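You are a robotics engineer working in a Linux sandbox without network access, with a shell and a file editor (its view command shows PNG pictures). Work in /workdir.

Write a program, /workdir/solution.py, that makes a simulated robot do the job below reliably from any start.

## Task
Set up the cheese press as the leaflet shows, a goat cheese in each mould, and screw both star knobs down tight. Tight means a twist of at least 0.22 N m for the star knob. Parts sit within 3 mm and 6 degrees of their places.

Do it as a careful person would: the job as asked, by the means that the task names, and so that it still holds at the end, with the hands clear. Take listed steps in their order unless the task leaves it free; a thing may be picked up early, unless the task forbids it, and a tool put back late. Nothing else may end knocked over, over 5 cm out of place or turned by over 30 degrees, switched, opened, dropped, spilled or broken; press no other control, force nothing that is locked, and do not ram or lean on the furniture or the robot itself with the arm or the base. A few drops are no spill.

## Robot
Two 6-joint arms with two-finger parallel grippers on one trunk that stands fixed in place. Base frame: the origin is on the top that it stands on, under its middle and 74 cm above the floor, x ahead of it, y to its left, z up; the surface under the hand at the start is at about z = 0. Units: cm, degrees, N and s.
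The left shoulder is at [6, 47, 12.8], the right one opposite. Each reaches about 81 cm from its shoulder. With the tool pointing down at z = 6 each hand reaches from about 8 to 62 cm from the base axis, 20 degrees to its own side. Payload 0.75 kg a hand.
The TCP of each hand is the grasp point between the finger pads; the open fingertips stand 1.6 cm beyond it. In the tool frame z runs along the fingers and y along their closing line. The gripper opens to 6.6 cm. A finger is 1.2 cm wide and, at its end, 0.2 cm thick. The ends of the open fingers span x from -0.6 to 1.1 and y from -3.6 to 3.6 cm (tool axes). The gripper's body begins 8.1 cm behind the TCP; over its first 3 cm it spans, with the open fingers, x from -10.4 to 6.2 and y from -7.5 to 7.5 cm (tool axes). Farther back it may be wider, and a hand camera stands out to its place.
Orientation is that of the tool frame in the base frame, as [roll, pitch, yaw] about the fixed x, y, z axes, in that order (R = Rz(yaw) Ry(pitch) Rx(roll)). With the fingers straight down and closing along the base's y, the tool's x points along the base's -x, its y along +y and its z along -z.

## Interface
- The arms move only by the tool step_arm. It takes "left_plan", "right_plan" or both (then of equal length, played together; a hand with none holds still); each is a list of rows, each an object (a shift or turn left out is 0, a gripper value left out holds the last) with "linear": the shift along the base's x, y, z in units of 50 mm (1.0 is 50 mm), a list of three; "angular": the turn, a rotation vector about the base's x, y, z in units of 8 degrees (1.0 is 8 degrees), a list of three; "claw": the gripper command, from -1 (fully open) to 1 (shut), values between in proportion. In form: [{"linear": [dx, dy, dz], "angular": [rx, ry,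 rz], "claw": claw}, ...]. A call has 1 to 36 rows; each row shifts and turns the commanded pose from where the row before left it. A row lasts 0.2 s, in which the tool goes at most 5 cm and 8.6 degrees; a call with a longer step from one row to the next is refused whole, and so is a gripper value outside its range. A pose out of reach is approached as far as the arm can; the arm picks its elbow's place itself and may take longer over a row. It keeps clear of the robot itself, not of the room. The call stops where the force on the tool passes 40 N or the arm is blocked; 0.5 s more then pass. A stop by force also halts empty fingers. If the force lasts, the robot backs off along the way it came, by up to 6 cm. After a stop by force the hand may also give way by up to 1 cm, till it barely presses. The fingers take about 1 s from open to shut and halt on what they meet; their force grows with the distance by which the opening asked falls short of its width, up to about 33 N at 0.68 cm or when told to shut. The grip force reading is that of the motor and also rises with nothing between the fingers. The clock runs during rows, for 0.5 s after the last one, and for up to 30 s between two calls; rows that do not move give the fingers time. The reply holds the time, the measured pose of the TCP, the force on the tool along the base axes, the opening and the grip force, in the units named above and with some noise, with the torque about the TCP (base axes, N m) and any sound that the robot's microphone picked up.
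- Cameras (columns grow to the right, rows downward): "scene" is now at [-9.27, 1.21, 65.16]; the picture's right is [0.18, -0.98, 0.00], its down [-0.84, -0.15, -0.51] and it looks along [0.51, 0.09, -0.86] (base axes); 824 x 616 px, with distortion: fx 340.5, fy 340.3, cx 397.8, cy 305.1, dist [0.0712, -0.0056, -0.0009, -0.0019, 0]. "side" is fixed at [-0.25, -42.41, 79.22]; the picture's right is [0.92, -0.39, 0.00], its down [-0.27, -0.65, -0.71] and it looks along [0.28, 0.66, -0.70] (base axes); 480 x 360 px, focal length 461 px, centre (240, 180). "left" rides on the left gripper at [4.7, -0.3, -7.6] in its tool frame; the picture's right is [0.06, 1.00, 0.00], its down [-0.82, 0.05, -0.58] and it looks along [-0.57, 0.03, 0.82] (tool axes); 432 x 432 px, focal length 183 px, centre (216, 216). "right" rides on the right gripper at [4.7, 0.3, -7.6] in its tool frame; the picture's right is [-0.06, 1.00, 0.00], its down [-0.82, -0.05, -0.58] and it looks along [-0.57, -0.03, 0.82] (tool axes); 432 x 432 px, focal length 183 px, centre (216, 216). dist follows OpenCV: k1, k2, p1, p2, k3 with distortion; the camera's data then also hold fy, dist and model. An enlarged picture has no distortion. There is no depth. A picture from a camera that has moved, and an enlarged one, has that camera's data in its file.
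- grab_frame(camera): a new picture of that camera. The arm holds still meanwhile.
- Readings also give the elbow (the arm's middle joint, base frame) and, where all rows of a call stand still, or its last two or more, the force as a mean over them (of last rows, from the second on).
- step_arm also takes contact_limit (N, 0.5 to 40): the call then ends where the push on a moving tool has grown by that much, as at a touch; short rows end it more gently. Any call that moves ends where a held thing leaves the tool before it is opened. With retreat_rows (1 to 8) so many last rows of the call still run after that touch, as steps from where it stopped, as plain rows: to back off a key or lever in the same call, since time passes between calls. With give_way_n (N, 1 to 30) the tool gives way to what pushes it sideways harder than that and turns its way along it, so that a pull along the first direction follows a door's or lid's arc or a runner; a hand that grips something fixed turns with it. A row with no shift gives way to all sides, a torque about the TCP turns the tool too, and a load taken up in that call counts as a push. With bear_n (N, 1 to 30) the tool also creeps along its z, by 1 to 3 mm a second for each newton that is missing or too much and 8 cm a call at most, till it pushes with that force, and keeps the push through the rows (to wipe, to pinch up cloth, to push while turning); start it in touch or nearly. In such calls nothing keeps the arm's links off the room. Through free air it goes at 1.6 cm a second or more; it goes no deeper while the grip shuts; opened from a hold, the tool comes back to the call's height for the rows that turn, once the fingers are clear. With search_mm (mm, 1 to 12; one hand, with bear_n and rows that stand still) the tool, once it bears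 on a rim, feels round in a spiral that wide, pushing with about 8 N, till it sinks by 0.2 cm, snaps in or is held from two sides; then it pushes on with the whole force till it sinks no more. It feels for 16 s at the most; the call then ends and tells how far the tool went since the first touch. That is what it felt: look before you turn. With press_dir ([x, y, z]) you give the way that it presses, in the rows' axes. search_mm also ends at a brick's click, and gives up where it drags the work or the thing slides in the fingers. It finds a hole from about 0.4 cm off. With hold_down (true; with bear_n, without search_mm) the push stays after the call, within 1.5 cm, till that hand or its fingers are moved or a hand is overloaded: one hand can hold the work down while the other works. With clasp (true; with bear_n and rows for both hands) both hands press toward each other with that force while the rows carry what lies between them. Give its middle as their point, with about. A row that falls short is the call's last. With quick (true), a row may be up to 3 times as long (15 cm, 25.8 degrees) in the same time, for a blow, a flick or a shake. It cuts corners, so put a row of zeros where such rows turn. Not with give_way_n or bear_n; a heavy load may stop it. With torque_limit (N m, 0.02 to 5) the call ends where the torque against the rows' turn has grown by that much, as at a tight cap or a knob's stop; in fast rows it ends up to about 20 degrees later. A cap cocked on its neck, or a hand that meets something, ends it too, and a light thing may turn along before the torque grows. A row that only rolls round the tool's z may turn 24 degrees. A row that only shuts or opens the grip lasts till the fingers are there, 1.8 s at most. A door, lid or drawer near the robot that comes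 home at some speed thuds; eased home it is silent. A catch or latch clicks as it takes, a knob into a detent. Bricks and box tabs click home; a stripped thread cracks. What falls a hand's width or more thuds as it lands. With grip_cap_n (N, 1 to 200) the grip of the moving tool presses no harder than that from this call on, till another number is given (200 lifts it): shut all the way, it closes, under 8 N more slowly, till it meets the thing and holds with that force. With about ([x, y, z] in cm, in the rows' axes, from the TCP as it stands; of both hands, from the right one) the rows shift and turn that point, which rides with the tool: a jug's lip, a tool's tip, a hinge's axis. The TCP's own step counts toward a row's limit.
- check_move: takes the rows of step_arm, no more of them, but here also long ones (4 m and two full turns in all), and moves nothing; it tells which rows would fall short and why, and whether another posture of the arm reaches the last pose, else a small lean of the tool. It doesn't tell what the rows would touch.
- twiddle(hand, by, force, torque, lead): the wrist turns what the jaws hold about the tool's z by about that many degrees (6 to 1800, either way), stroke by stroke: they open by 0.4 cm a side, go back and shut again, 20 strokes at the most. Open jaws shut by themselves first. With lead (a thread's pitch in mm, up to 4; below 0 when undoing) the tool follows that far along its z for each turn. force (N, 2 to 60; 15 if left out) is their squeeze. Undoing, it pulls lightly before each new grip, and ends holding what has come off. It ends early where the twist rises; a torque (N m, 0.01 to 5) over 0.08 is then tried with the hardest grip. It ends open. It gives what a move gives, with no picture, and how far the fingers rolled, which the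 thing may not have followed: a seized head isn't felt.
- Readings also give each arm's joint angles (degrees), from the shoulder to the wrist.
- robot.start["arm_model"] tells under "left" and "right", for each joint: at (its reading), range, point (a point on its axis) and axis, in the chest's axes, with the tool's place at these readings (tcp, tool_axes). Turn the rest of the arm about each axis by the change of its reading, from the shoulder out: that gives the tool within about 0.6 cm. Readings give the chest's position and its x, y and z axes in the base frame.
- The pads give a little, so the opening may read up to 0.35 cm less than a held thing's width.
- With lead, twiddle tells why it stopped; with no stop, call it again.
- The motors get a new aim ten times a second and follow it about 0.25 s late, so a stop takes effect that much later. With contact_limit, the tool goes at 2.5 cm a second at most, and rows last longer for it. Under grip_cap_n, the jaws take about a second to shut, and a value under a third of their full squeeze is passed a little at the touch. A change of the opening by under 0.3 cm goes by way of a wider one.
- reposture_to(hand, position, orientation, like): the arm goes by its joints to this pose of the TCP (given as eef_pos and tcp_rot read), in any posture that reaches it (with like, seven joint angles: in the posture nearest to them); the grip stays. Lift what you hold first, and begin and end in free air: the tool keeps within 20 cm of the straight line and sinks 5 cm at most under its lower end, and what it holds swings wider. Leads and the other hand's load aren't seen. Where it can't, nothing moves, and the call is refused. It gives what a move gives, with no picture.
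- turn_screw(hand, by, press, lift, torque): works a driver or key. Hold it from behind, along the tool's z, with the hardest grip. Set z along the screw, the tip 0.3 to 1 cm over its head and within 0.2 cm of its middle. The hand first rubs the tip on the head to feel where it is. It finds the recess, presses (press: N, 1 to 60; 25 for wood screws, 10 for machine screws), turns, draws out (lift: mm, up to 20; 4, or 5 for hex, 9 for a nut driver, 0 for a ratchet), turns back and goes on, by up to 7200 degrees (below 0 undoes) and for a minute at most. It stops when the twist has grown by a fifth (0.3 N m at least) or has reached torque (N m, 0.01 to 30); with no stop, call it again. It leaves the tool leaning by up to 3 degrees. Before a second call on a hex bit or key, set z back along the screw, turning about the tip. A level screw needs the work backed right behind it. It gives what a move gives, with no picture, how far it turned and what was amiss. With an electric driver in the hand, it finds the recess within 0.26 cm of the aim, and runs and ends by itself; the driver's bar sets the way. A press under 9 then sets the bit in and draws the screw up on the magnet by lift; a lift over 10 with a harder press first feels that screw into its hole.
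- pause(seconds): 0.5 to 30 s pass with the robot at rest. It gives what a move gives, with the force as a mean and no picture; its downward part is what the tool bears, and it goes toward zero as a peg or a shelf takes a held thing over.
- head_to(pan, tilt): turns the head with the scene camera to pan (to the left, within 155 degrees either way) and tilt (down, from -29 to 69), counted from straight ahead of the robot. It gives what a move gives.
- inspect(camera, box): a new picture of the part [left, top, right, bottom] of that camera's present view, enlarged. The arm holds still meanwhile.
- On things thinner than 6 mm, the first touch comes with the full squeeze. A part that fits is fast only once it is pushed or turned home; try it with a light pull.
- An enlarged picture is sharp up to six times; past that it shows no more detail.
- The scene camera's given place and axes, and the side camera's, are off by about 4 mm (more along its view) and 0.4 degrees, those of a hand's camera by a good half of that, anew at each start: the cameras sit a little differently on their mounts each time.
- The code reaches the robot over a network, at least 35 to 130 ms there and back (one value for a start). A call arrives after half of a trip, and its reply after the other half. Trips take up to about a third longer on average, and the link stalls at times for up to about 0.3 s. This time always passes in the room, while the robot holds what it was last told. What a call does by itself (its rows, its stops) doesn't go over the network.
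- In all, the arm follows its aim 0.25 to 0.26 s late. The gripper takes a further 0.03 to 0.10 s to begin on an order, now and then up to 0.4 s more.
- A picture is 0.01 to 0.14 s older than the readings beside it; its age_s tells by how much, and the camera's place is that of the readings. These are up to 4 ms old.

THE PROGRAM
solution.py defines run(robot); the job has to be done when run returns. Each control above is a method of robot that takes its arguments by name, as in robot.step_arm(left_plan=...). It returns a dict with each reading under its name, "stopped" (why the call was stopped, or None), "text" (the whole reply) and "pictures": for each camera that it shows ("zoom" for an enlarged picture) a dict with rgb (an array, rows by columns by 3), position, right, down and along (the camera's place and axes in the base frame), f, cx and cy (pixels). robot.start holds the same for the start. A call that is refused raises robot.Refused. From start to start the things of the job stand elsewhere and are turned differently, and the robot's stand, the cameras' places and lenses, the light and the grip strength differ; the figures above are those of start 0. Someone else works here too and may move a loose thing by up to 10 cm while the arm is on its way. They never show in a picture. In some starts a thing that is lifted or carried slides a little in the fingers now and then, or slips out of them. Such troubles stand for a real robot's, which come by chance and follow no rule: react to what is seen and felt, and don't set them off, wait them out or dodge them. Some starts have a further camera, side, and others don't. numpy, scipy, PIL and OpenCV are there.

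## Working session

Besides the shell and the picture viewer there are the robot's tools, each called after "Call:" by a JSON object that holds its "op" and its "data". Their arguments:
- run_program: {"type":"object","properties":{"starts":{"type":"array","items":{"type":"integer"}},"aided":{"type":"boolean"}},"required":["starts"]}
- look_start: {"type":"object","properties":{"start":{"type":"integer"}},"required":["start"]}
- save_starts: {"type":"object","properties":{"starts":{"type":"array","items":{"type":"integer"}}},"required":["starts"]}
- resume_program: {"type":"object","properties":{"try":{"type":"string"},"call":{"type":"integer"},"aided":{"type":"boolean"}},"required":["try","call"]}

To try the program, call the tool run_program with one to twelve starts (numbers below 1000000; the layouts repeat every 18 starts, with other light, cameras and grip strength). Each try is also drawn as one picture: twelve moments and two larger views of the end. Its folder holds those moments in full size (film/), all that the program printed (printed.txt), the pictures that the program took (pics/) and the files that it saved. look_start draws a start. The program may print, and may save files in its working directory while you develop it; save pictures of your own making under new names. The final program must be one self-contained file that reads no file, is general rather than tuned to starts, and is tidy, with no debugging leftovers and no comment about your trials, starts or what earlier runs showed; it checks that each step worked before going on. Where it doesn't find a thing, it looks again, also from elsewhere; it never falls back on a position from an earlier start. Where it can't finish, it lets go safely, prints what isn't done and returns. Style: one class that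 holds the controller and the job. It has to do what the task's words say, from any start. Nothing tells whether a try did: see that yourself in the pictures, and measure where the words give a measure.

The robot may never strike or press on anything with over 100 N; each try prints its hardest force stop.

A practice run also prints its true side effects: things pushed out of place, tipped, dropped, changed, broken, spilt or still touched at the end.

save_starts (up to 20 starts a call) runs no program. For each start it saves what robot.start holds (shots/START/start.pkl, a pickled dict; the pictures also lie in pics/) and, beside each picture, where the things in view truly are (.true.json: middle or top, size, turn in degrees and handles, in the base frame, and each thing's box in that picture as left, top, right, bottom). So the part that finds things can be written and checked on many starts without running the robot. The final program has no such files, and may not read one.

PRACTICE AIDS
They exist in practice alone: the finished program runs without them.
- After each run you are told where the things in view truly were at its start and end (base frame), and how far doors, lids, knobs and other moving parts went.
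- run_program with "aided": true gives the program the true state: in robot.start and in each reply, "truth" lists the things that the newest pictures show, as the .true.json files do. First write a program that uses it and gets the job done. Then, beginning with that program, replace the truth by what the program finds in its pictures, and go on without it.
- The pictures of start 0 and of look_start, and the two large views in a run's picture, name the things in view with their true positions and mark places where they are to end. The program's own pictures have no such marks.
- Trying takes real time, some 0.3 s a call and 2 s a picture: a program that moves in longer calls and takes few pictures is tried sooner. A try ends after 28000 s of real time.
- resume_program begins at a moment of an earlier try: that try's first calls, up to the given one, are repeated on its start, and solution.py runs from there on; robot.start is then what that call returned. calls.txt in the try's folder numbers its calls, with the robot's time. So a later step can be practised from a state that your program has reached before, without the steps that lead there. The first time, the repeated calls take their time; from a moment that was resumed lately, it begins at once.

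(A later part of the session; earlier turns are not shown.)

```bash
cd /workdir; cat src/a2_find.py; cat src/b_arm.py
```

```text
# ---------------------------------------------------------------- finding parts anywhere on the table

CELL = 0.25
TABLE = np.stack(np.meshgrid(np.arange(0, 64, CELL), np.arange(-38, 62, CELL), [0], indexing='ij'), -1)[:, :, 0]
# Colours against the table's, in log units: brightness, red over green, yellow over blue.
HUE_AXES = np.float32([(1 / 6, 1 / 6, 1 / 6), (1, -1, 0), (0.5, 0.5, -1)])
HUES = {'table': (0, 0, 0), 'wood': (-0.12, 0.16, 0.24), 'teal': (-0.15, -0.5, -0.43), 'grey': (-0.33, -0.07, -0.15),
        'cream': (0.18, -0.05, 0.05), 'yellow': (-0.1, 0.11, 0.55), 'red': (-0.33, 0.54, 0.16),
        'blue': (-0.18, -0.29, -0.49)}
# For each kind, in the order of search: its colour, and the height at which that fills its footprint.
LOOKS = {'base': ('wood', BASE_TOP), 'plate': ('teal', 1), 'bar': ('wood', 1.2), 'board': ('blue', 1),
         'mould': ('grey', 5.6), 'cheese': ('cream', 3.8), 'follower': ('yellow', 0.75), 'spring': ('red', 1.8),
         'knob': ('grey', 1.9), 'collar': ('grey', 0.5)}
# The colours that a pale part may also show, with the light on its side.
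PALE = {'mould': ('cream', 'table'), 'cheese': ('table',)}
# The tilts in which a lost part of each kind is looked for.
TILTS = {'mould': (0, 22, 45, 68, 90, 115, 180), 'cheese': (0, 22, 45, 68, 90), 'follower': (0, 25, 50, 85, 113, 150),
         'spring': (0, 35, 65, 90), 'collar': (0, 25, 55, 90), 'knob': (0, 25, 50, 90, 150, 180)}


def beside(part, points):
    """For each solid of a part and each point, the level distance between them, and the solids' tops."""
    gaps, tops = [], []
    for s in SHAPES[part.kind]:
        if not s.solid:
            continue
        corners = put(part.T, rims(s))
        tops.append(corners[:, 2].max())
        if s.r and abs(part.T[2, 2]) > 0.999:
            gaps.append(np.linalg.norm(points[..., :2] - corners[:, :2].mean(0), axis=-1) - s.r)
            continue
        x, y = part.T[:2, 2 if s.r else 0]
        axes = np.array([(x, -y), (y, x)]) / np.hypot(x, y)
        Q, corners = points[..., :2] @ axes, corners[:, :2] @ axes
        gaps.append(np.linalg.norm(Q - np.clip(Q, corners.min(0), corners.max(0)), axis=-1))
    return np.array(gaps), np.array(tops)


def part_points(kind):
    return np.vstack([rims(s)[::1 if s.half else 3] * (k, k, 1) for s in SHAPES[kind] if s.solid for k in (0.5, 1)])


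def lowest(part):
    return put(part.T, part_points(part.kind))[:, 2].min()


def overlaps(a, b):
    """Whether two parts would fill the same space."""
    for p, q in ((a, b), (b, a)):
        points = put(p.T, rims(SHAPES[p.kind][0]) * (0.8, 0.8, 1))
        gaps, tops = beside(q, points)
        if ((gaps < 0.01) & (tops[:, None] > points[:, 2].min() + 0.3)).any() and lowest(q) < points[:, 2].max() - 0.3:
            return True
    return False


def stand(part, others):
    """Sets a part on the board where it is over it, else on the table."""
    raised = any(o.kind == 'board' and beside(o, part.T[:3, 3])[0][0] < 0.01 for o in others)
    part.T[2, 3] = raised * height('board')


def silhouette(view, clouds, grow=0):
    """The pixels that lie between the points of any of these clouds."""
    inside = np.zeros_like(view.free)
    for points in clouds:
        points = points[(points - view.T[:3, 3]) @ view.T[:3, 2] > 1]
        if len(points):
            hull = cv2.convexHull(np.clip(project(view, points), -9000, 9000).astype(np.int32))
            cv2.fillConvexPoly(inside, hull, 1)
            cv2.polylines(inside, [hull], True, 1, 1 + 2 * int(grow))
    return inside > 0


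def clouds_of(parts):
    return [put(p.T, rims(s)) for p in parts for s in SHAPES[p.kind] if s.solid]


def cover(view, clouds):
    """Marks what lies between the points of each cloud as hidden."""
    view.free[silhouette(view, clouds, 1 + view.f / 160)] = 0


def read_colours(view, known):
    """Notes how likely each pixel of a view is to show each colour; the bare table is the measure."""
    hues = cv2.resize(view.log, None, fx=0.5, fy=0.5, interpolation=cv2.INTER_AREA) @ HUE_AXES.T
    pixels = project(view, TABLE[::3, ::3])
    shown = in_view(view, pixels, 0) & (sample(np.float32(silhouette(view, clouds_of(known), 3)), pixels) == 0)
    if shown.sum() > 100:
        hues -= np.median(sample(hues, pixels / 2)[shown], 0)
        seen = sample(hues, pixels / 2)[shown]
        bare = (np.abs(seen) < (0.2, 0.05, 0.06)).all(1)
        a, b, c = np.linalg.lstsq(np.c_[pixels[shown] / 2, np.ones(len(seen))][bare], seen[bare, 0], rcond=None)[0]
        v, u = np.indices(hues.shape[:2])
        hues[..., 0] -= a * u + b * v + c
    votes = {name: 1 / (((hues - np.float32(hue)) ** 2).sum(2) + 0.002) ** 2 for name, hue in HUES.items()}
    total = sum(votes.values())
    view.colours = {name: vote / total for name, vote in votes.items()}


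def colour_map(view, *names):
    return cv2.resize(sum(view.colours[name] for name in names), view.free.shape[::-1])


def stencil(kind, yaw):
    """Weights that sum a map over the kind's footprint, less a band around it."""
    solid = SHAPES[kind][0]
    n = int(np.abs(solid.rim).max() * 1.1 / CELL) + 6
    grid = np.stack(np.meshgrid(*[np.arange(-n, n + 1) * CELL] * 2, indexing='ij'), -1) @ pose(turn=(0, 0, yaw))[:2, :2]
    outside = (np.abs(grid) - solid.half).max(2) if solid.half else np.linalg.norm(grid, axis=2) - solid.r
    inner, band = outside < -0.1, (outside > 0.3) & (outside < 1.1)
    return np.float32(inner / inner.sum() - 0.7 * band / band.sum())


def candidates(views, maps, kind, foot):
    """The likeliest places for upright parts of this kind, with how well the views' maps fit there."""
    share, count = np.zeros((2,) + TABLE.shape[:2], np.float32)
    for view, likeness in zip(views, maps):
        pixels = project(view, TABLE + (0, 0, foot + LOOKS[kind][1]))
        shown = in_view(view, pixels, 0)
        share += shown * sample(likeness, pixels)
        count += shown
    share /= np.maximum(count, 1)
    yaws = np.arange(0, 180, 4) if SHAPES[kind][0].half else [0]
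    sums = np.stack([cv2.filter2D(share, -1, stencil(kind, yaw), borderType=cv2.BORDER_CONSTANT) for yaw in yaws])
    best = sums.max(0)
    for _ in range(3 if len(yaws) > 1 else 14):
        cell = np.unravel_index(best.argmax(), best.shape)
        if best[cell] < 0.12:
            return
        yield new_part(kind, pose(TABLE[cell] + (0, 0, foot), (0, 0, yaws[sums[:, cell[0], cell[1]].argmax()]))), best[cell]
        best[np.linalg.norm(TABLE - TABLE[cell], axis=2) < 2.5] = 0


def find_parts(views, wanted, known, least=0.6):
    """Up to the wanted number of each kind that stand on the table or the board, apart from the known parts."""
    found = []
    for view in views:
        read_colours(view, known)
    for kind in filter(wanted.get, LOOKS):
        around, tried = known + found, []
        maps = [colour_map(view, LOOKS[kind][0]) for view in views]
        feet = (height('board'), 0) if kind == 'cheese' else (0,)
        for part, colour in (pair for foot in feet for pair in candidates(views, maps, kind, foot)):
            sure = [p for merit, p in tried if merit > 0.78]
            if len(sure) >= wanted[kind]:
                break
            if any(overlaps(part, other) for other in around + sure):
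                continue
            for _ in feet:
                stand(part, around)
                match = settle_on(views, part, around + [part], 0.9, 4)
            if match > 0.4 and not any(overlaps(part, other) for other in around + sure):
                fit(views, [(part, on_table(kind, 0.3))], around + [part], reaches=(4, 2.5))
                tried.append((0.6 * part.score + 0.25 * match + 0.15 * colour, part))
        for merit, part in sorted(tried, key=lambda pair: -pair[0]):
            room = sum(p.kind == kind for p in found) < wanted[kind] and not any(overlaps(part, p) for p in found)
            if room and merit > least - 0.15 * (kind == 'board'):
                found.append(part)
    return found


def find_leaflet(views):
    """The sheet that leans behind the parts."""
    sheet = new_part('sheet', pose((53, 14, 0), (0, -62, 0)))
    sheet.T = search(views, [sheet], [], (8, 12, 0, 0, 0, 3), sheet.T[:3, 3], 6000, 5)[0] @ sheet.T
    fit(views, [(sheet, spread((0.5, 0.5, 0), (0, 2, 1)))], reaches=(7, 5, 3))
    return sheet


def odd_colour(view, kind, known):
    """How likely each pixel is to show the kind's colour where no known part of that colour is."""
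    colour = LOOKS[kind][0]
    return colour_map(view, colour) * ~silhouette(view, clouds_of(p for p in known if LOOKS[p.kind][0] == colour), 3)


def clues(view, kind, known):
    """The pixels around which the view has the kind's colour, or edges, that the known parts don't account for."""
    edges = np.hypot(*(cv2.Sobel(view.log, -1, *way) / 8 for way in ((1, 0), (0, 1)))).max(2)
    alike = [p for p in known if LOOKS[p.kind][0] in (LOOKS[kind][0], *PALE.get(kind, ()))]
    colour = odd_colour(view, kind, known)
    if kind in PALE:
        colour += colour_map(view, *PALE[kind]) * silhouette(view, clouds_of(known)) * ~silhouette(view, clouds_of(alike), 3)
    clue = colour + 3 * np.clip(edges / 0.02 - 0.5, 0, 1) * ~silhouette(view, clouds_of(known), 4)
    size = SHAPES[kind][0].r * view.f / (1.15 * view.T[2, 3])
    clue = cv2.GaussianBlur(np.float32(clue * view.free * silhouette(view, [TABLE[::8, ::8].reshape(-1, 3)])), (0, 0), 0.7 * size)
    for _ in range(4):
        v, u = np.unravel_index(clue.argmax(), clue.shape)
        if clue[v, u] > 0.15:
            yield np.array([u, v])
        cv2.circle(clue, (int(u), int(v)), int(1.3 * size), 0, -1)


def feet_at(view, pixel, kind, known):
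    """The heights of the surfaces on which a part that is seen at this pixel may lie."""
    levels = np.arange(0, 13, 0.4)
    places = np.array([on_level(view, pixel, z + height(kind) / 2) for z in levels])
    under = [np.where(gaps < 1, tops[:, None], 0) for gaps, tops in (beside(p, places) for p in known)]
    under = np.vstack([0 * levels] + under)
    near = np.abs(under - levels) < 0.3
    feet = []
    for z in np.unique(under[near]):
        if not feet or z > feet[-1] + 1.5:
            feet.append(z)
    return feet


def guesses(view, kind, known):
    """Poses in which a lost part may lie, each with the reach of a search around it."""
    if kind in LONG:
        colour = odd_colour(view, kind, known)
        for foot in (0.5, 2.8, 5.6, 11):
            for part, _ in candidates([view], [colour], kind, foot):
                for tilt in itertools.product((-20, 0, 20), (-14, -7, 0, 7, 14), [0]):
                    yield part.T @ pose(turn=tilt), (1.5, 1.5, 0, 0, 0, 4)
        return
    for pixel in clues(view, kind, known):
        for foot, tilt in itertools.product(feet_at(view, pixel, kind, known), TILTS[kind]):
            for way in np.linspace(0, 360, int(15 * np.sin(np.radians(tilt))) + 1, endpoint=False):
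                part = new_part(kind, pose(turn=(0, 0, way)) @ pose(turn=(0, tilt, 0)))
                middle = middle_of(part)
                yield shifted(part.T, on_level(view, pixel, foot + middle[2] - lowest(part)) - middle), (1.6, 1.6, 0, 0, 0, 0)


def find_stray(views, kind, known, more=()):
    """The best sighting of a part that may lie anywhere and in any way, also at the further poses given, and its merit."""
    best = None, 0
    for view in views:
        read_colours(view, known)
        colour, tried = colour_map(view, LOOKS[kind][0], *PALE.get(kind, ())), []
        for T, reach in [(T, (0.3, 0.3, 0, 0, 0, 0)) for T in more] + list(guesses(view, kind, known)):
            part = new_part(kind, T, 'stray')
            around = [p for p in known if beside(p, T[:3, 3])[0].min() < 14] + [part]
            motion, match = search([view], [part], around, reach, middle_of(part), 250)
            part.T = motion @ T
            tried.append((match, part, around))
        for match, part, around in sorted(tried, key=lambda trial: -trial[0])[:16]:
            fit_freely([view], part, around, 0.4)
            face = silhouette(view, clouds_of([part])) & (view.free > 0)
            merit = 0.6 * part.score + 0.15 * match + 0.25 * min(2 * colour[face].sum() / max(face.sum(), 1), 1)
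            if merit > best[1] and lowest(part) > -1:
                best = part, merit
    return best


# ---------------------------------------------------------------- the arms

JOINTS = [0, 1, 3, 4, 5, 6]
# How far an arm may differ from its readings: the joints' zeros, the sag of three joints, the arm's place and lean,
# and last a shift and turn of the tool that hold only near its present pose.
ARM_SPREAD = np.r_[[2.0, 2.0, 2.5, 3.5, 3.5, 3.5], [0.7, 1.5, 0.7], [0.5, 0.5, 0.4, 0.3, 0.3], [0.17] * 3, [0.35] * 3]


def new_arm(name, model, chest):
    axes = np.array(model['axis'], float)[JOINTS]
    tool = pose(model['tcp'])
    tool[:3, :3] = Rotation.from_matrix(np.array(model['tool_axes']).T).as_matrix()
    points = np.array(model['point'], float)[JOINTS]
    limits = np.array(model['range'], float)[JOINTS] + (3, -3)
    limits[[2, 4], 0] = 26, 18
    return Record(name=name, axes=axes / np.linalg.norm(axes, axis=1, keepdims=True), points=points, chest=pose(chest),
                  tool=tool, at=np.array(model['at'], float)[JOINTS], limits=limits, shoulder=points[1] + chest,
                  wrist=put(inv(tool), points[4]), errors=np.zeros(len(ARM_SPREAD)),
                  doubt=np.diag(ARM_SPREAD ** 2), seen=tool, lead=np.zeros(6), mount=None, calibrated=False,
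                  shut=False, held=None, grip=None)


def chain(arm, q):
    """The tool's pose as it is read at these joint angles, and each joint's axis and place."""
    T, axes, points = arm.chest, [], []
    for axis, point, angle in zip(arm.axes, arm.points, q - arm.at):
        axes.append(T[:3, :3] @ axis)
        points.append(T[:3, :3] @ point + T[:3, 3])
        step = pose(turn=axis * angle)
        step[:3, 3] = point - step[:3, :3] @ point
        T = T @ step
    return T @ arm.tool, np.array(axes), np.array(points)


def loads(arm, q):
    """How heavily the arm's weight bears on each joint."""
    T, axes, points = chain(arm, q)
    levers = np.array([points[0], points[2] + points[4] - points[1], points[4], T[:3, 3], T[:3, 3], points[5]]) - points
    return (levers[:, 0] * axes[:, 1] - levers[:, 1] * axes[:, 0]) / 30


def true_pose(arm, q=None, errors=None):
    """Where the tool truly is, now or at these joint readings."""
    q, e = arm.q if q is None else q, arm.errors if errors is None else errors
    T, _, points = chain(arm, q + e[:6] + loads(arm, q) * (0, e[6], e[7], 0, e[8], 0))
    return moved(moved(T, np.r_[e[9:14], 0], points[0]), e[14:])


def expect(arm, mount):
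    """The pose of a thing that rides on the tool, how it depends on the arm's errors, and its covariance."""
    tool = true_pose(arm)
    fade = np.r_[np.ones(14), np.full(6, 0.95 * np.exp(-norm(gap(arm.seen, tool) / np.repeat((20, 90), 3))))]
    arm.doubt = arm.doubt * np.outer(fade, fade) + np.diag(ARM_SPREAD ** 2 * (1.0001 - fade ** 2))
    arm.errors = arm.errors * fade
    arm.seen, T = tool, true_pose(arm) @ mount
    H = np.stack([gap(T, true_pose(arm, errors=arm.errors + 0.01 * e) @ mount) * 100 for e in np.eye(len(fade))], 1)
    return Record(T=T, H=H, doubt=H @ arm.doubt @ H.T, mount=mount)


def learn(arm, expected, seen, doubt):
    """Updates the arm's errors from the pose in which such a thing was seen, and the covariance that is left."""
    gain = arm.doubt @ expected.H.T @ inv(expected.doubt)
    arm.errors = arm.errors + gain @ gap(expected.T, seen)
    arm.doubt = arm.doubt - gain @ (expected.doubt - doubt) @ gain.T
    arm.seen = seen @ inv(expected.mount)
    for _ in range(2):
        arm.errors[14:] += gap(true_pose(arm), arm.seen)


def joints_for(arm, goal, q, as_read=False):
    """The joint readings, near q, that bring the tool to the goal; None where it is out of reach."""
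    q = np.array(q, float)
    for _ in range(14):
        T, axes, points = chain(arm, q)
        miss = gap(T if as_read else true_pose(arm, q), goal)
        if norm(miss[:3]) < 0.003 and norm(miss[3:]) < 0.015:
            return q
        J = np.c_[np.radians(np.cross(axes, T[:3, 3] - points)), axes].T
        step = np.linalg.solve(J.T @ J + 1e-5 * np.eye(6), J.T @ miss)
        q = q + step * min(1, 30 / np.abs(step).max())
        if not as_read:
            q = np.clip(q, *arm.limits.T)
    return None


def facing_down(place, yaw):
    return pose(place, (0, 0, yaw)) @ pose(turn=(0, 180, 0))


def posture_for(arm, goal):
    """A first guess at the joint angles for a pose with the fingers pointing down."""
    way = put(goal, arm.wrist) - arm.shoulder
    heading = np.degrees(np.arctan2(way[1], way[0]))
    return np.array([heading * arm.axes[0, 2], 10, 80, 0, 90, wrap(yaw_of(goal) - heading - 180) * -arm.axes[0, 2]])


def posture_at(arm, goal):
    """The joint readings for a pose with the fingers pointing more or less down; None where it is out of reach."""
    return joints_for(arm, goal, posture_for(arm, goal))


def straight_yaw(arm, place):
    """The yaw of a part at this place that the hand faces with its wrist not rolled."""
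    way = place - arm.shoulder
    yaw = np.degrees(np.arctan2(way[1], way[0]))
    q = posture_at(arm, facing_down(place + (0, 0, 4), yaw))
    return yaw if q is None else yaw + q[5] * arm.axes[0, 2]


def strain(arm, tool, rise):
    """How awkward a pose is: for the stretch that it takes above it, the wrist's roll and the arm's own turret."""
    wrist = put(tool, arm.wrist) - arm.shoulder
    stretch, roll = norm(wrist + (0, 0, rise)), abs(posture_for(arm, tool)[5])
    tip = norm((tool[:3, 3] - arm.shoulder)[:2])
    room = min(tip - 12.4, 0.63 * tip + 0.37 * norm(wrist[:2]) - 13.7) - 0.07 * min(roll, 60)
    return (max(stretch - 52, 0) / 4) ** 2 + 99 * (stretch > 60) + (roll / 110) ** 4 + 3 * max(1.5 - room, 0) ** 2


def play_of(arm, q):
    """By how much each joint trails its command through friction, and how far the arm's weight takes it beyond."""
    lever = norm((chain(arm, q)[0][:3, 3] - arm.shoulder)[:2])
    return np.array([0.12, 0.017 * lever, 0.4, 0.09, 0.15, 0.07]), loads(arm, q) * (0, 0.5, 0.43, 1.25, 1.15, 0)


def forearm(arm, q):
    """Points along the underside of the forearm."""
    points = chain(arm, q)[2]
    return (np.linspace(points[4], points[2], 12)[:8, None] + [(-2, 0, -3), (2, 0, -3), (0, -2, -3), (0, 2, -3)]).reshape(-1, 3)


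# ---------------------------------------------------------------- the hand and the room that it needs

TIP, PAD_X = 1.55, 0.3
# Cross-sections of a finger in the tool frame: z, least and greatest x, thickness.
FINGER = np.array([(-7.4, -2.3, 2.9, 2.6), (-5.5, -2.3, 2.9, 2.6), (-3.4, -1.2, 2.7, 1.9), (-1.0, -0.7, 1.7, 1.1),
                   (TIP, -0.25, 0.9, 0.22)])


def slab(x0, x1, y, front, back):
    """Points on the front and back of a box in the tool frame."""
    return [(u, v, z) for z, pitch in ((front, 1), (back, 2.5)) for u in np.linspace(x0, x1, int((x1 - x0) / pitch) + 2)
            for v in np.linspace(-y, y, int(2 * y / pitch) + 2)]


BODY = np.array(slab(-3.3, 3.3, 3.9, -7.4, -11) + slab(-2.45, 2.45, 7.4, -7.4, -11) + slab(3.4, 6.3, 0.99, -6.6, -9)
                + slab(-11.2, -3.3, 2.45, -9.3, -15) + slab(-2.9, 2.9, 2.9, -15, -20))


def finger_points(opening, side, z):
    x0, x1, thick = (np.interp(z, FINGER[:, 0], column) for column in FINGER[:, 1:].T)
    return np.vstack([np.c_[x, side * (opening / 2 + y), z] for x in (x0, (x0 + x1) / 2, x1) for y in (0 * thick, thick)])


def hand_points(opening):
    z = np.linspace(FINGER[0, 0], TIP, 12)
    return np.vstack([BODY, finger_points(opening, -1, z), finger_points(opening, 1, z)])


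def mask_hand(view, opening):
    """Marks what the fingers and their rail cover in a view whose world is the tool's frame."""
    rail = np.array([(-6, y, z) for z in (-5.6, -7.3) for y in (-15, 15)])
    cover(view, [rail] + [finger_points(opening, side, FINGER[1:, 0]) for side in (-1, 1)])


def mask_arm(view, arm):
    """Marks what an arm covers."""
    joints, cube = chain(arm, arm.q)[2][[1, 2, 4]], np.array(list(itertools.product((-3, 3), repeat=3)))
    links = [np.vstack([a + cube, b + cube]) for a, b in zip(joints, joints[1:])]
    cover(view, links + [put(true_pose(arm), hand_points(arm.opening))])


def clearances(points, parts):
    """For each solid of the parts and each set of points, how far they are apart. Height above counts threefold."""
    rows = [np.full(len(points), np.inf)]
    for part in parts:
        gaps, tops = beside(part, points)
        room = np.hypot(np.maximum(gaps, 0), 3 * np.maximum(points[..., 2] - tops[:, None, None], 0)).min(2)
        rows.append(room.min(0) if part.kind == 'leaflet' else room)
    return np.vstack(rows)


def lifts(points, parts, margin):
    """By how much each set of points has to rise to pass over the table and the parts."""
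    need = 1.0 - points[..., 2]
    for part in parts:
        gaps, tops = beside(part, points)
        need = np.maximum(need, np.where(gaps < margin, tops[:, None, None] + 1.4 - points[..., 2], 0).max(0))
    return np.maximum(need.max(1), 0)


def arch(heights):
    """The lowest curve without dips that lies over these heights."""
    n = len(heights)
    curve = np.array(heights, float)
    for i in range(n):
        for j in range(i + 2, n):
            curve[i:j + 1] = np.maximum(curve[i:j + 1], np.linspace(heights[i], heights[j], j - i + 1))
    return curve


# For each kind: its width between the pads, and the heights above its foot of the fingertips and of the pinch.
GRIPS = {'plate': (6.2, 0.5, 0.8), 'mould': (5.2, 3.2, 4.1), 'cheese': (4.3, 2.3, 3.0), 'follower': (1.7, 1.9, 2.8),
         'bar': (3.4, 0.25, 0.9), 'collar': (2.8, 0.12, 0.45), 'spring': (1.8, 1.6, 2.4), 'knob': (3.8, 1.0, 1.8)}
SQUEEZE = dict(plate=25, mould=14, cheese=5, follower=20, bar=33, collar=20, spring=14, knob=20)
# The tilt from which a part safely falls upright.
RIGHTS_FROM = dict(plate=0, mould=22, cheese=25, follower=35, bar=0, collar=40, spring=12, knob=8)


def fingertips(tool, kind):
    """The corners of the fingertips of a hand that is shut on a part."""
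    return put(tool, [(x, y * GRIPS[kind][0] / 2, TIP) for x in FINGER[-1, 1:3] for y in (-1, 1)])


def gape_for(kind):
    return min(GRIPS[kind][0] + (0.9 if kind == 'bar' else 1.4), OPEN)


def grip_of(kind, lean, side=0):
    """The tool's pose in the frame of a part that it holds, leaning about the closing line and sideways."""
    _, tips, pinch = GRIPS[kind]
    pad = 0 if kind == 'knob' else PAD_X + 0.4 * (lean > 0)
    T = pose((0, 0, pinch), (side, 0, 0)) @ pose(turn=(0, 180 + lean, 0)) @ pose((-pad, 0, pinch - tips - TIP))
    return shifted(T, (0, 0, tips - fingertips(T, kind)[:, 2].min()))


def waist_grip(kind, lean):
    """A slanting grip across the middle of a round part, with which the hand can stand it up."""
    waist = GRIPS[kind][2] if kind in ('follower', 'knob') else height(kind) / 2
    return pose((0, 0, waist), (0, 180 + lean, 0)) @ pose((-PAD_X, 0, min(GRIPS[kind][0] / 4, 0.9) - TIP))


def grips_for(kind, on_table, lying):
    """The grips that suit a part, each with a cost."""
    leans = {'knob': (0, -10, -20) if on_table else (0,), 'bar': (0, -8, -16, -24, -32)}.get(kind, (0, -10, -20, -30, 15, 22))
    sides = (0, -5, 5, -9, 9) if kind == 'bar' else (0,)
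    grips = [((lean / 15) ** 2 + (side / 10) ** 2, grip_of(kind, lean, side)) for lean in leans for side in sides]
    if lying and on_table and kind not in LONG:
        grips += [(2, waist_grip(kind, way * lean)) for way in (-1, 1) for lean in (42, 50, 58, 66, 78)]
    return grips


def tipped(kind, grip):
    """The pose in which a part is set on the table: on its edge, where the hand would else lean too far."""
    lean = np.degrees(np.arctan2(-grip[0, 2], -grip[2, 2]))
    over = np.clip(lean - np.clip(lean, -32, 32), -RIGHTS_FROM[kind], RIGHTS_FROM[kind])
    part = new_part(kind, pose(turn=(0, -over, 0)))
    return shifted(part.T, (0, 0, -lowest(part)))


def askew(grip):
    """Whether a held part lies off the axis that the wrist rolls about."""
    return norm(grip[:2, 3]) > 0.3 or tilt_of(grip) < 174
```

```bash
cd /workdir; sed -n 1,470p src/c_job.py
```

```text
# ---------------------------------------------------------------- the job

WANTED = dict(base=1, plate=1, bar=1, board=1, mould=3, cheese=3, follower=3, spring=2, knob=2, collar=4)
PARK = {'left': (30, 49, 28), 'right': (32, -40, 28)}
OVERVIEWS = {'left': [(28, 26, 25), (24, 36, 24), (34, 22, 24)], 'right': [(27, -10, 25), (22, -16, 25), (32, -16, 24)]}
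HEAD_POSES = [(12, 56), (2, 61), (22, 51)]
MIDDLE_AIMS = [(30, 31, 3), (30, -3, 3)]
OUTER_AIMS = [(8, 20, 0), (8, -16, 0), (32, -30, 0), (50, 45, 0), (50, -15, 0)]
SEARCH_PLACES = [(32, -6, 4), (32, 12, 4), (22, 26, 4), (11, 10, 4), (14, -14, 4), (42, 28, 4), (30, 42, 4), (40, -18, 4)]
# Offsets along and across the press, and turns, with which a part is offered to its slot.
OFFERS = [(0, 0, 0), (0, 0, 0), (0, 0.13, 0), (0, -0.13, 0), (0.13, 0, 0.4), (-0.13, 0, -0.4)]
SWEEP, PITCH, TIGHT = 165, 0.125, 0.32
PATIENCE = 14


class Mishap(Exception):
    """A step didn't go as planned."""


def new_slot(kind, on, T, mouth=0.0, drop=0.1):
    """A place for a part, on another one or on the table. It is entered at the height mouth, and let go at drop."""
    return Record(kind=kind, on=on, T=T, mouth=mouth, drop=drop, part=None, turns=0.0, stops=0)


def new_slots():
    """The leaflet's steps in their order."""
    base = new_slot('base', None, pose())
    plate = new_slot('plate', base, pose((0, 0, 2.4)), 0.6)
    moulds = [new_slot('mould', plate, pose((k * POCKET_X, 0, 0.42)), 0.68) for k in (1, 0, -1)]
    slots = [base, plate] + moulds
    slots += [new_slot('cheese', mould, pose((0, 0, 0.4)), 5.2) for mould in moulds]
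    slots += [new_slot('follower', mould, pose((0, 0, 4.2)), 1.4, 0.2) for mould in moulds]
    z = 11.0
    for kind, thickness in (('bar', 1.6), ('collar', 0.8), ('spring', 3.6), ('collar', 0.8)):
        slots += [new_slot(kind, base, pose((k * ROD_X, 0, z)), ROD_TOP - z) for k in ((0,) if kind == 'bar' else (1, -1))]
        z += thickness
    return slots + [new_slot('knob', base, pose((k * ROD_X, 0, ROD_TOP)), 0, -0.25) for k in (1, -1)]


def seat_of(slot):
    return slot.on.part.T @ slot.T if slot.on else slot.T


def drop_for(slot, grip):
    """How far over its seat a part is let go: the fingertips stay clear of the seat, and of a mould's rim."""
    return max(slot.drop, 0.2 - fingertips(grip, slot.kind)[:, 2].min() + slot.mouth * (slot.kind == 'cheese'))


def rise_for(part, grip):
    """How far above its grip the hand is when the fingertips are just clear of the part."""
    points = part_points(part.kind)
    return put(part.T, points[np.abs(points[:, 0]) < 5])[:, 2].max() + 0.7 - fingertips(part.T @ grip, part.kind)[:, 2].min()


class CheesePress:
    """Moves the arms, keeps track of the parts and builds the press."""

    def __init__(self, robot):
        self.robot = robot
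        self.arms = [new_arm(name, robot.start['arm_model'][name], robot.start['chest position']) for name in PARK]
        self.slots = new_slots()
        self.parts = []
        self.fixtures = [new_part('turret', pose((*arm.shoulder[:2], 0))) for arm in self.arms] + [new_part('trunk', pose())]
        self.head = self.head_doubt = None
        self.failures = []
        self.note(robot.start)

    # ------------------------------------------------------------ what is where

    def standing(self):
        return [p for p in self.parts if p.state != 'held']

    def obstacles(self, but=None):
        return [p for p in self.standing() + self.fixtures if p is not but]

    def press_parts(self):
        return [p for p in self.parts if p.state in ('anchor', 'set')]

    def missing(self):
        return {kind: n - sum(p.kind == kind for p in self.parts) for kind, n in WANTED.items()}

    def glimpsed(self, kind):
        """The stray parts of a kind that no hand has looked at closely."""
        return [p for p in self.parts if p.kind == kind and p.state == 'stray' and not p.checked]

    def forget(self, part):
        self.parts = [p for p in self.parts if p is not part]

    def open_slots(self):
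        """The empty slots of the leaflet's present step."""
        for _, step in itertools.groupby(self.slots, lambda slot: slot.kind):
            empty = [slot for slot in step if not slot.part]
            if empty:
                return empty
        return []

    def left_to_do(self):
        return ([f'a {slot.kind} is not in its place' for slot in self.slots if not slot.part]
                + ['a knob is not tight' for slot in self.slots[-2:] if slot.stops < 2])

    # ------------------------------------------------------------ moving

    def note(self, reply):
        """Takes over the readings of a reply."""
        for arm in self.arms:
            tool = pose(reply[arm.name + '_eef_pos'])
            tool[:3, :3] = Rotation.from_euler('xyz', reply[arm.name + '_tcp_rot'], degrees=True).as_matrix()
            rough = np.array(reply[arm.name + '_joint angles'])[JOINTS]
            fine = joints_for(arm, tool, rough, as_read=True)
            arm.q = rough if fine is None else fine
            arm.opening, arm.twist = reply[arm.name + '_opening'], abs(reply[arm.name + '_torque'][2])
            if arm.held and arm.opening < GRIPS[arm.held.kind][0] - 0.8:
                self.forget(arm.held)
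                arm.held = None
            if arm.held:
                arm.held.T = true_pose(arm) @ inv(arm.grip)
        return reply

    def step(self, arm, rows, **options):
        """Plays rows; tells whether they ran to their end. Only a limit on the torque may stop them."""
        held = arm.held
        stopped = self.note(self.robot.step_arm(**{arm.name + '_plan': rows}, **options))['stopped']
        if stopped:
            arm.lead = play_of(arm, arm.q)[1]
        if held and not arm.held:
            raise Mishap(f'the {held.kind} has slipped out of the fingers')
        if stopped and not ('torque_limit' in options and 'torque' in stopped):
            raise Mishap(f'the {arm.name} arm was stopped: {stopped}')
        return not stopped

    def play(self, arm, path):
        """Leads the arm through these joint readings; the commands allow for the joints' friction and sag.

        It gives by how much the joints stay behind beyond their friction.
        """
        half, sag = play_of(arm, arm.q)
        q, lead = arm.q, arm.lead
        last, rows = chain(arm, q + lead - sag)[0], []
        for target in path:
            half, sag = play_of(arm, target)
            q, lead = target, np.clip(np.clip(lead, -half, half) + (target - q) * half / 0.04, -half, half)
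            aim = chain(arm, q + lead - sag)[0]
            way = gap(last, aim)
            n = int(max(norm(way[:3]) / 3.5, norm(way[3:]) / 8)) + 1
            rows += [{'linear': (way[:3] / 5 / n).tolist(), 'angular': (way[3:] / 8 / n).tolist()}] * n
            last = aim
        q0, lead0 = arm.q, arm.lead  # DBG
        for k in range(0, len(rows), 36):
            self.step(arm, rows[k:k + 36])
        self.record(arm, q0, lead0, q, lead, len(rows), False)  # DBG
        lead = q + lead - arm.q
        arm.lead = np.clip(lead, -half, half)
        return lead - arm.lead

    def line(self, arm, goal):
        """The joint readings along the straight way to a pose, as far as the arm reaches."""
        start, path = true_pose(arm), [arm.q]
        way = gap(start, goal)
        n = int(max(norm(way[:3]) / 1.2, norm(way[3:]) / 6)) + 1
        for k in range(1, n + 1):
            q = joints_for(arm, moved(start, way * k / n), path[-1])
            if q is None:
                break
            path.append(q)
        return path[1:] or path

    def steer(self, arm, goal, within=0.15):
        """Goes straight to a pose, and corrects till the fingers, or what they hold, are that near their places."""
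        points = np.array([(0, y * arm.opening / 2, TIP) for y in (-1, 1)])
        if arm.held:
            points = put(inv(arm.grip), rims(SHAPES[arm.held.kind][0]))
        for k in range(9):
            now = true_pose(arm)
            miss = max(np.linalg.norm((put(goal, points) - put(now, points)) * (1, 1, 0.5), axis=1).max(),
                       0.07 * norm(gap(now, goal)[3:]))
            if miss < within * (1 + 0.15 * k) or k == 8:
                break
            self.play(arm, self.line(arm, goal))
        self.log('    steer', k, 'miss %.2f' % miss)  # DBG
        if miss > within + 0.4:
            raise Mishap(f'the {arm.name} hand does not get to its place')

    def lower(self, arm, goal, pace):
        """Lowers the hand in short steps to a pose, and eases off where something holds it up. It gives the height left."""
        left = true_pose(arm)[2, 3] - goal[2, 3]
        for z in np.linspace(left, 0, int(abs(left) / pace) + 2)[1:]:
            behind = 0
            for _ in range(2):
                behind += self.play(arm, self.line(arm, shifted(goal, (0, 0, z))))
                left = true_pose(arm)[2, 3] - goal[2, 3]
                self.log('      lower %.2f' % z, gap(shifted(goal, (0, 0, z)), true_pose(arm)), self.robot.last[arm.name + '_contact_force'])  # DBG
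                if not 0.15 < left - z < 0.4:
                    break
            if left - z > 0.15:
                arm.lead += behind
                self.play(arm, [arm.q])
                break
        return left

    def rise(self, arm, by):
        self.play(arm, self.line(arm, shifted(true_pose(arm), (0, 0, by))))

    def route(self, arm, start, end):
        """Joint readings that lead from start to end over all that lies between; None if the arm can't rise so far."""
        bulk = hand_points(arm.opening)
        if arm.held:
            bulk = np.vstack([bulk, put(inv(arm.grip), part_points(arm.held.kind))])
        postures = np.linspace(start, end, int((np.abs(end - start) / (3, 3, 3, 6, 6, 7)).max()) + 3)
        tools = [true_pose(arm, q) for q in postures]
        points = np.array([np.vstack([put(T, bulk), forearm(arm, q)]) for T, q in zip(tools, postures)])
        need = np.pad(lifts(points, self.obstacles(), 1.5), 1)
        heights = arch(np.max([need[:-2], need[1:-1], need[2:]], 0))
        up, down = (np.linspace(0, h, int(h / 1.5) + 2)[1:] if h else [] for h in heights[[0, -1]])
        stops = [(0, h) for h in up] + list(enumerate(heights)) + [(-1, heights[-1] - h) for h in [0, *down]]
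        path = []
        for k, h in stops:
            path.append(joints_for(arm, shifted(tools[k], (0, 0, h)), postures[k]) if h else postures[k])
            if path[-1] is None:
                return None
        return path

    def travel(self, arm, goal):
        """Takes the hand through free air to a pose."""
        end = posture_at(arm, goal)
        if end is None:
            raise Mishap(f'the {arm.name} arm is at the end of its reach')
        path = self.route(arm, arm.q, end)
        ends = [(true_pose(arm), arm.q), (goal, end)]
        for far, angle, (T, q) in itertools.product((7, 14), range(0, 360, 45), ends):
            if path:
                break
            via = joints_for(arm, shifted(T, put(pose(turn=(0, 0, angle)), (far, 0, 0))), q)
            legs = via is not None and (self.route(arm, arm.q, via), self.route(arm, via, end))
            path = legs and all(legs) and legs[0] + legs[1]
            self.log('    via', far, angle, bool(path))  # DBG
        if not path:
            raise Mishap(f'no way is free for the {arm.name} arm')
        self.play(arm, path)

    def park(self, arm):
        if norm(true_pose(arm)[:3, 3] - PARK[arm.name]) > 4:
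            self.travel(arm, facing_down(PARK[arm.name], 0))

    def ready(self, arm):
        """Gets the other arm out of this one's way, and has this one learn its errors if it hasn't yet."""
        for other in self.arms:
            if other is not arm:
                self.park(other)
        if not arm.calibrated:
            self.calibrate(arm)

    def set_gape(self, arm, opening):
        arm.shut = False
        self.step(arm, [{'claw': 1 - 2 * min(opening / OPEN, 1)}])

    def grab(self, arm, kind, force):
        """Shuts the fingers; tells whether they have met a thing as wide as this kind."""
        arm.shut = True
        self.step(arm, [{'claw': 1}] + [{}] * 3, grip_cap_n=force)
        self.log('  gripped', kind, arm.opening, self.robot.last[arm.name + '_finger_force'])  # DBG
        return -0.6 < arm.opening - GRIPS[kind][0] < 0.25

    # ------------------------------------------------------------ seeing with the head

    def picture(self, camera, middle, size):
        box = [round(float(m + side * s / 2)) for side in (-1, 1) for m, s in zip(middle, size)]
        return new_view(self.robot.inspect(camera=camera, box=box)['pictures']['zoom'])

    def head_views(self, aims, zoom=2.9):
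        """Enlarged pictures around these places, without what the arms and the leaflet cover."""
        size = np.array(self.head.free.shape[::-1])
        half = size / zoom / 2
        views = [self.picture('scene', np.clip(project(self.head, aim), half, size - half), 2 * half) for aim in aims]
        for view in views:
            view.T = self.head.T
            cover(view, clouds_of(self.fixtures))
            for arm in self.arms:
                mask_arm(view, arm)
        return views

    def find_press(self):
        """Finds the leaflet, the base and the parts, and corrects the pose of the head's camera by them."""
        for arm in self.arms:
            self.park(arm)
        for pan, tilt in HEAD_POSES:
            self.note(self.robot.head_to(pan=pan, tilt=tilt))
            self.head = new_view(self.robot.grab_frame(camera='scene')['pictures']['scene'])
            views = self.head_views(MIDDLE_AIMS)
            sheet = find_leaflet(views)
            leaflet = new_part('leaflet', upright(sheet.T, sheet.T[:3, 3]))
            for view in views if sheet.score > 0.5 else ():
                cover(view, clouds_of([leaflet]))
            parts = find_parts(views, WANTED, [], 0.45)
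            base = next((p for p in parts if p.kind == 'base'), None)
            if base:
                break
        else:
            raise Mishap('the base is not to be seen')
        foot = project(views[0], leaflet.T[:3, 3])
        for reaches in ((7, 5, 4), (3, 2)):
            fit(views, [(p, on_table(p.kind, 0.5)) for p in parts], parts, spread((0, 0, 0.6), (0.4, 0.4, 0)), reaches)
        self.head.T, self.head_doubt = views[0].T, spread(0.3, 0.25)
        leaflet.T[:3, 3] = on_level(views[0], foot, 0)
        if sheet.score <= 0.5:
            leaflet.T[0, 3] = max(put(p.T, part_points(p.kind))[:, 0].max() for p in parts) + 1.3
        base.T = pose(base.T[:3, 3], (0, 0, wrap(yaw_of(base.T) + 90, 180) - 90))
        base.state, self.slots[0].part, self.parts = 'anchor', base, parts
        self.fixtures.append(leaflet)
        self.log('leaflet', leaflet.T[:2, 3], round(sheet.score, 2))  # DBG
        self.track_press(self.press_views(ROD_TOP))
        self.survey()

    def press_views(self, top):
        """Close views of both ends of the press, up to this height."""
        return self.head_views(put(self.slots[0].part.T, [(k * 0.8 * ROD_X, 0, top / 2 + 1) for k in (-1, 1)]), 5)

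    def track_press(self, views):
        """Follows the press, which may slide on the table, and refines the pose of the head's camera by it."""
        base, press = self.slots[0].part, self.press_parts()

        def carry(motion):
            for part in press:
                part.T = motion @ part.T
        before, eye = base.T, self.head.T  # DBG
        motion, match = search(views, press, self.parts, (1.5, 1.5, 0, 0, 0, 6), base.T[:3, 3], 1500, 3)
        if match < 0.3:
            for found in find_parts(views, {'base': 1}, [], 0.45):
                turn = wrap(yaw_of(found.T) - yaw_of(base.T), 180)
                motion = pose(found.T[:3, 3], (0, 0, turn)) @ pose(-base.T[:3, 3])
        carry(motion)
        start = base.T
        doubt = fit(views, [(base, on_table('base', 0.2))], self.parts, self.head_doubt, (6, 4, 3, 2))[0]
        motion, base.T = base.T @ inv(start), start
        self.log('   press', gap(before, motion @ start), gap(eye, views[0].T), round(match, 2), round(base.score, 2))  # DBG
        if base.score < 0.3:
            raise Mishap('the base is not to be seen')
        carry(motion)
        self.head.T, self.head_doubt = views[0].T, doubt + spread(0.01, 0.01)
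        self.draw(views, press)  # DBG

    def survey(self):
        """Takes stock with the head's camera: follows the press and the parts, and looks for those that are gone."""
        for arm in self.arms:
            self.park(arm)
        views = self.head_views(MIDDLE_AIMS)
        self.track_press(views)
        for part in [p for p in self.parts if p.state in ('loose', 'stray')]:
            seen = new_part(part.kind, part.T)
            doubt = on_table(part.kind, 0.3) if part.state == 'loose' else spread(0.1, 1)
            fit(views, [(seen, doubt)], [seen if p is part else p for p in self.parts], reaches=(5, 4, 3, 2))
            if seen.shown > 15 and seen.score < (0.4 if part.kind == 'board' or part.checked else 0.55):
                self.log('   gone', part.kind, part.T[:3, 3], round(seen.score, 2))  # DBG
                self.forget(part)
            elif seen.shown > 15 and part.state == 'loose':
                part.T, part.score = seen.T, seen.score
        self.find_missing(views, GRIPS)
        self.log('survey', {k: n for k, n in self.missing().items() if n}, ' '.join('%s(%.1f,%.1f):%.2f' % (p.kind[:3] + '?' * (p.state == 'stray'), *p.T[:2, 3], p.score) for p in self.parts if p.state != 'set'))  # DBG
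        self.draw(views, self.parts)  # DBG

    def find_missing(self, views, kinds, hints=()):
        """Adds the missing parts of these kinds that the views show, standing or lying in any way."""
        self.parts += find_parts(views, {k: n for k, n in self.missing().items() if k in (*kinds, 'board')}, self.standing(), 0.72)
        for kind in kinds:
            seats = [shifted(seat_of(s), (0, 0, z)) for s in self.open_slots() if s.kind == kind for z in (0, s.mouth)]
            while self.missing()[kind]:
                part, merit = find_stray(views, kind, self.standing(), [*hints, *seats])
                self.log('   stray', kind, round(merit, 2), *([middle_of(part), part.T[:3, 2]] if part else []))  # DBG
                if merit < 0.68:
                    break
                self.parts.append(part)

    def look_from_head(self, arm):
        """Corrects the hand's pose by how the head's camera shows the long part that it holds over the press."""
        part = arm.held
        views = self.press_views(part.T[2, 3])
        self.track_press(views)
        arm.doubt[14:, 14:] += spread(0.12, 0.25)
        expected = expect(arm, inv(arm.grip))
        part.T = expected.T
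        part.T = search(views, [part], self.parts, (0.9, 0.9, 0, 0, 0, 2), part.T[:3, 3], 1500, 2)[0] @ part.T
        off = np.r_[np.zeros(6), gap(expected.T, part.T)]
        doubt = fit(views, [(part, expected.doubt)], self.parts, reaches=(7, 5, 3, 2), off=off)[1]
        self.log('   head', gap(expected.T, part.T), round(part.score, 2), round(part.shown))  # DBG
        self.draw(views, [part])  # DBG
        if part.score > 0.45:
            learn(arm, expected, part.T, doubt)
        part.T = true_pose(arm) @ inv(arm.grip)

    # ------------------------------------------------------------ seeing with a hand

    def hand_views(self, arm, aim=None):
        """The hand camera's whole picture and an enlarged part around the aim, with the tool's frame as their world."""
        views = [self.picture(arm.name, (216, 216), (432, 432))]
        if arm.mount is None:
            arm.mount = inv(chain(arm, arm.q)[0]) @ views[0].T
        views[0].T = arm.mount
        if aim is not None:
            middle = np.clip(project(views[0], put(inv(true_pose(arm)), aim)), 80, 352)
            views.append(self.picture(arm.name, middle, (160, 160)))
            views[1].T = arm.mount
        return views

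    def calibrate(self, arm):
        """Learns from the open fingers where the camera sits, and from the parts below where the hand is."""
        self.set_gape(arm, OPEN)
        for place in OVERVIEWS[arm.name]:
            self.travel(arm, facing_down(place, -40 if arm.name == 'left' else 50))
            view, = self.hand_views(arm)
            fingers, trials = new_part('fingers', pose(turn=(90, 0, 0))), []
            for step in itertools.product((-0.4, 0.4), (-0.3, 0.3), (-0.4, 0.4)):
                view.T = shifted(arm.mount, step)
                view.T = inv(search([view], [fingers], [], (0.45, 0.35, 0.45, 0, 0, 0), np.zeros(3), leads=2)[0]) @ view.T
                fit([view], [(fingers, FIXED)], camera=spread(0.2, 0))
                trials.append((fingers.score, view.T))
            score, mount = max(trials, key=lambda trial: trial[0])
            self.log('mount', arm.name, gap(arm.mount, mount), round(score, 2))  # DBG
            if score > 0.7:
                arm.mount = mount
                self.look(arm)
            if arm.calibrated:
                return
        raise Mishap(f'the {arm.name} camera does not show the fingers and the parts clearly')

    def look_in_hand(self, arm, aim=None):
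        """Corrects the held part's place in the fingers. It gives the views, without what the hand and the part cover."""
        views = self.hand_views(arm, aim)
        for view in views:
            mask_hand(view, arm.opening)
        if not arm.held:
            return views
        best = None
        for reach in (None, (0.7, 0, 1.2, 0, 8, 0), (1.4, 0, 1.6, 0, 30, 0)):
            part = new_part(arm.held.kind, inv(arm.grip))
            if reach:
                part.T = search(views[:1], [part], [part], reach, np.array([PAD_X, 0, 1]), 2000, 4)[0] @ part.T
            fit(views, [(part, spread((0.2, 0.05, 0.2), (0.7, 3, 0.5)))], [part])
            if not best or part.score > best.score + 0.08:
                best = part
            if reach and best.score > 0.6:
                break
        self.log('    in hand', gap(inv(arm.grip), best.T), round(best.score, 2), round(best.shown))  # DBG
        self.draw(views, [best])  # DBG
        if best.score > 0.5:
            arm.grip = inv(best.T)
            arm.held.T = true_pose(arm) @ best.T
        if best.score < 0.6:
            self.step(arm, [{}] * 3)
        for view in views:
            cover(view, clouds_of([new_part(best.kind, inv(arm.grip))]))
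        return views

    def place_camera(self, view, expected, marks, wide):
        """Fits the view's camera to the parts that it shows; gives the share of the outlines found, and the pose."""
        view.T, others = expected.T, self.standing()
        reach = (0, 0, 0, 8, 8, 8) if wide else (0.9, 0.9, 0.6, 0, 0, 0)
        view.T = inv(search([view], marks, others, reach, view.T[:3, 3], 4000 if wide else 800, 3)[0]) @ view.T
        fit([view], [(p, FIXED) for p in marks], others, expected.doubt, (7, 5, 4, 3)[not wide:], gap(expected.T, view.T))
        return share_found(marks), view.T

    def look(self, arm, focus=None, aim=None):
        """Looks with the hand's camera: corrects the hand's pose, the held part's and those of the parts near by."""
        views = self.look_in_hand(arm, aim)
        expected, others = expect(arm, arm.mount), self.standing()
        view, marks = views[0], []
        view.T = expected.T
        for part in others:
            part.score = part.shown = 0.0
            near = norm(part.T[:3, 3] - view.T[:3, 3]) < 22 + 12 * np.abs(SHAPES[part.kind][0].rim).max()
```

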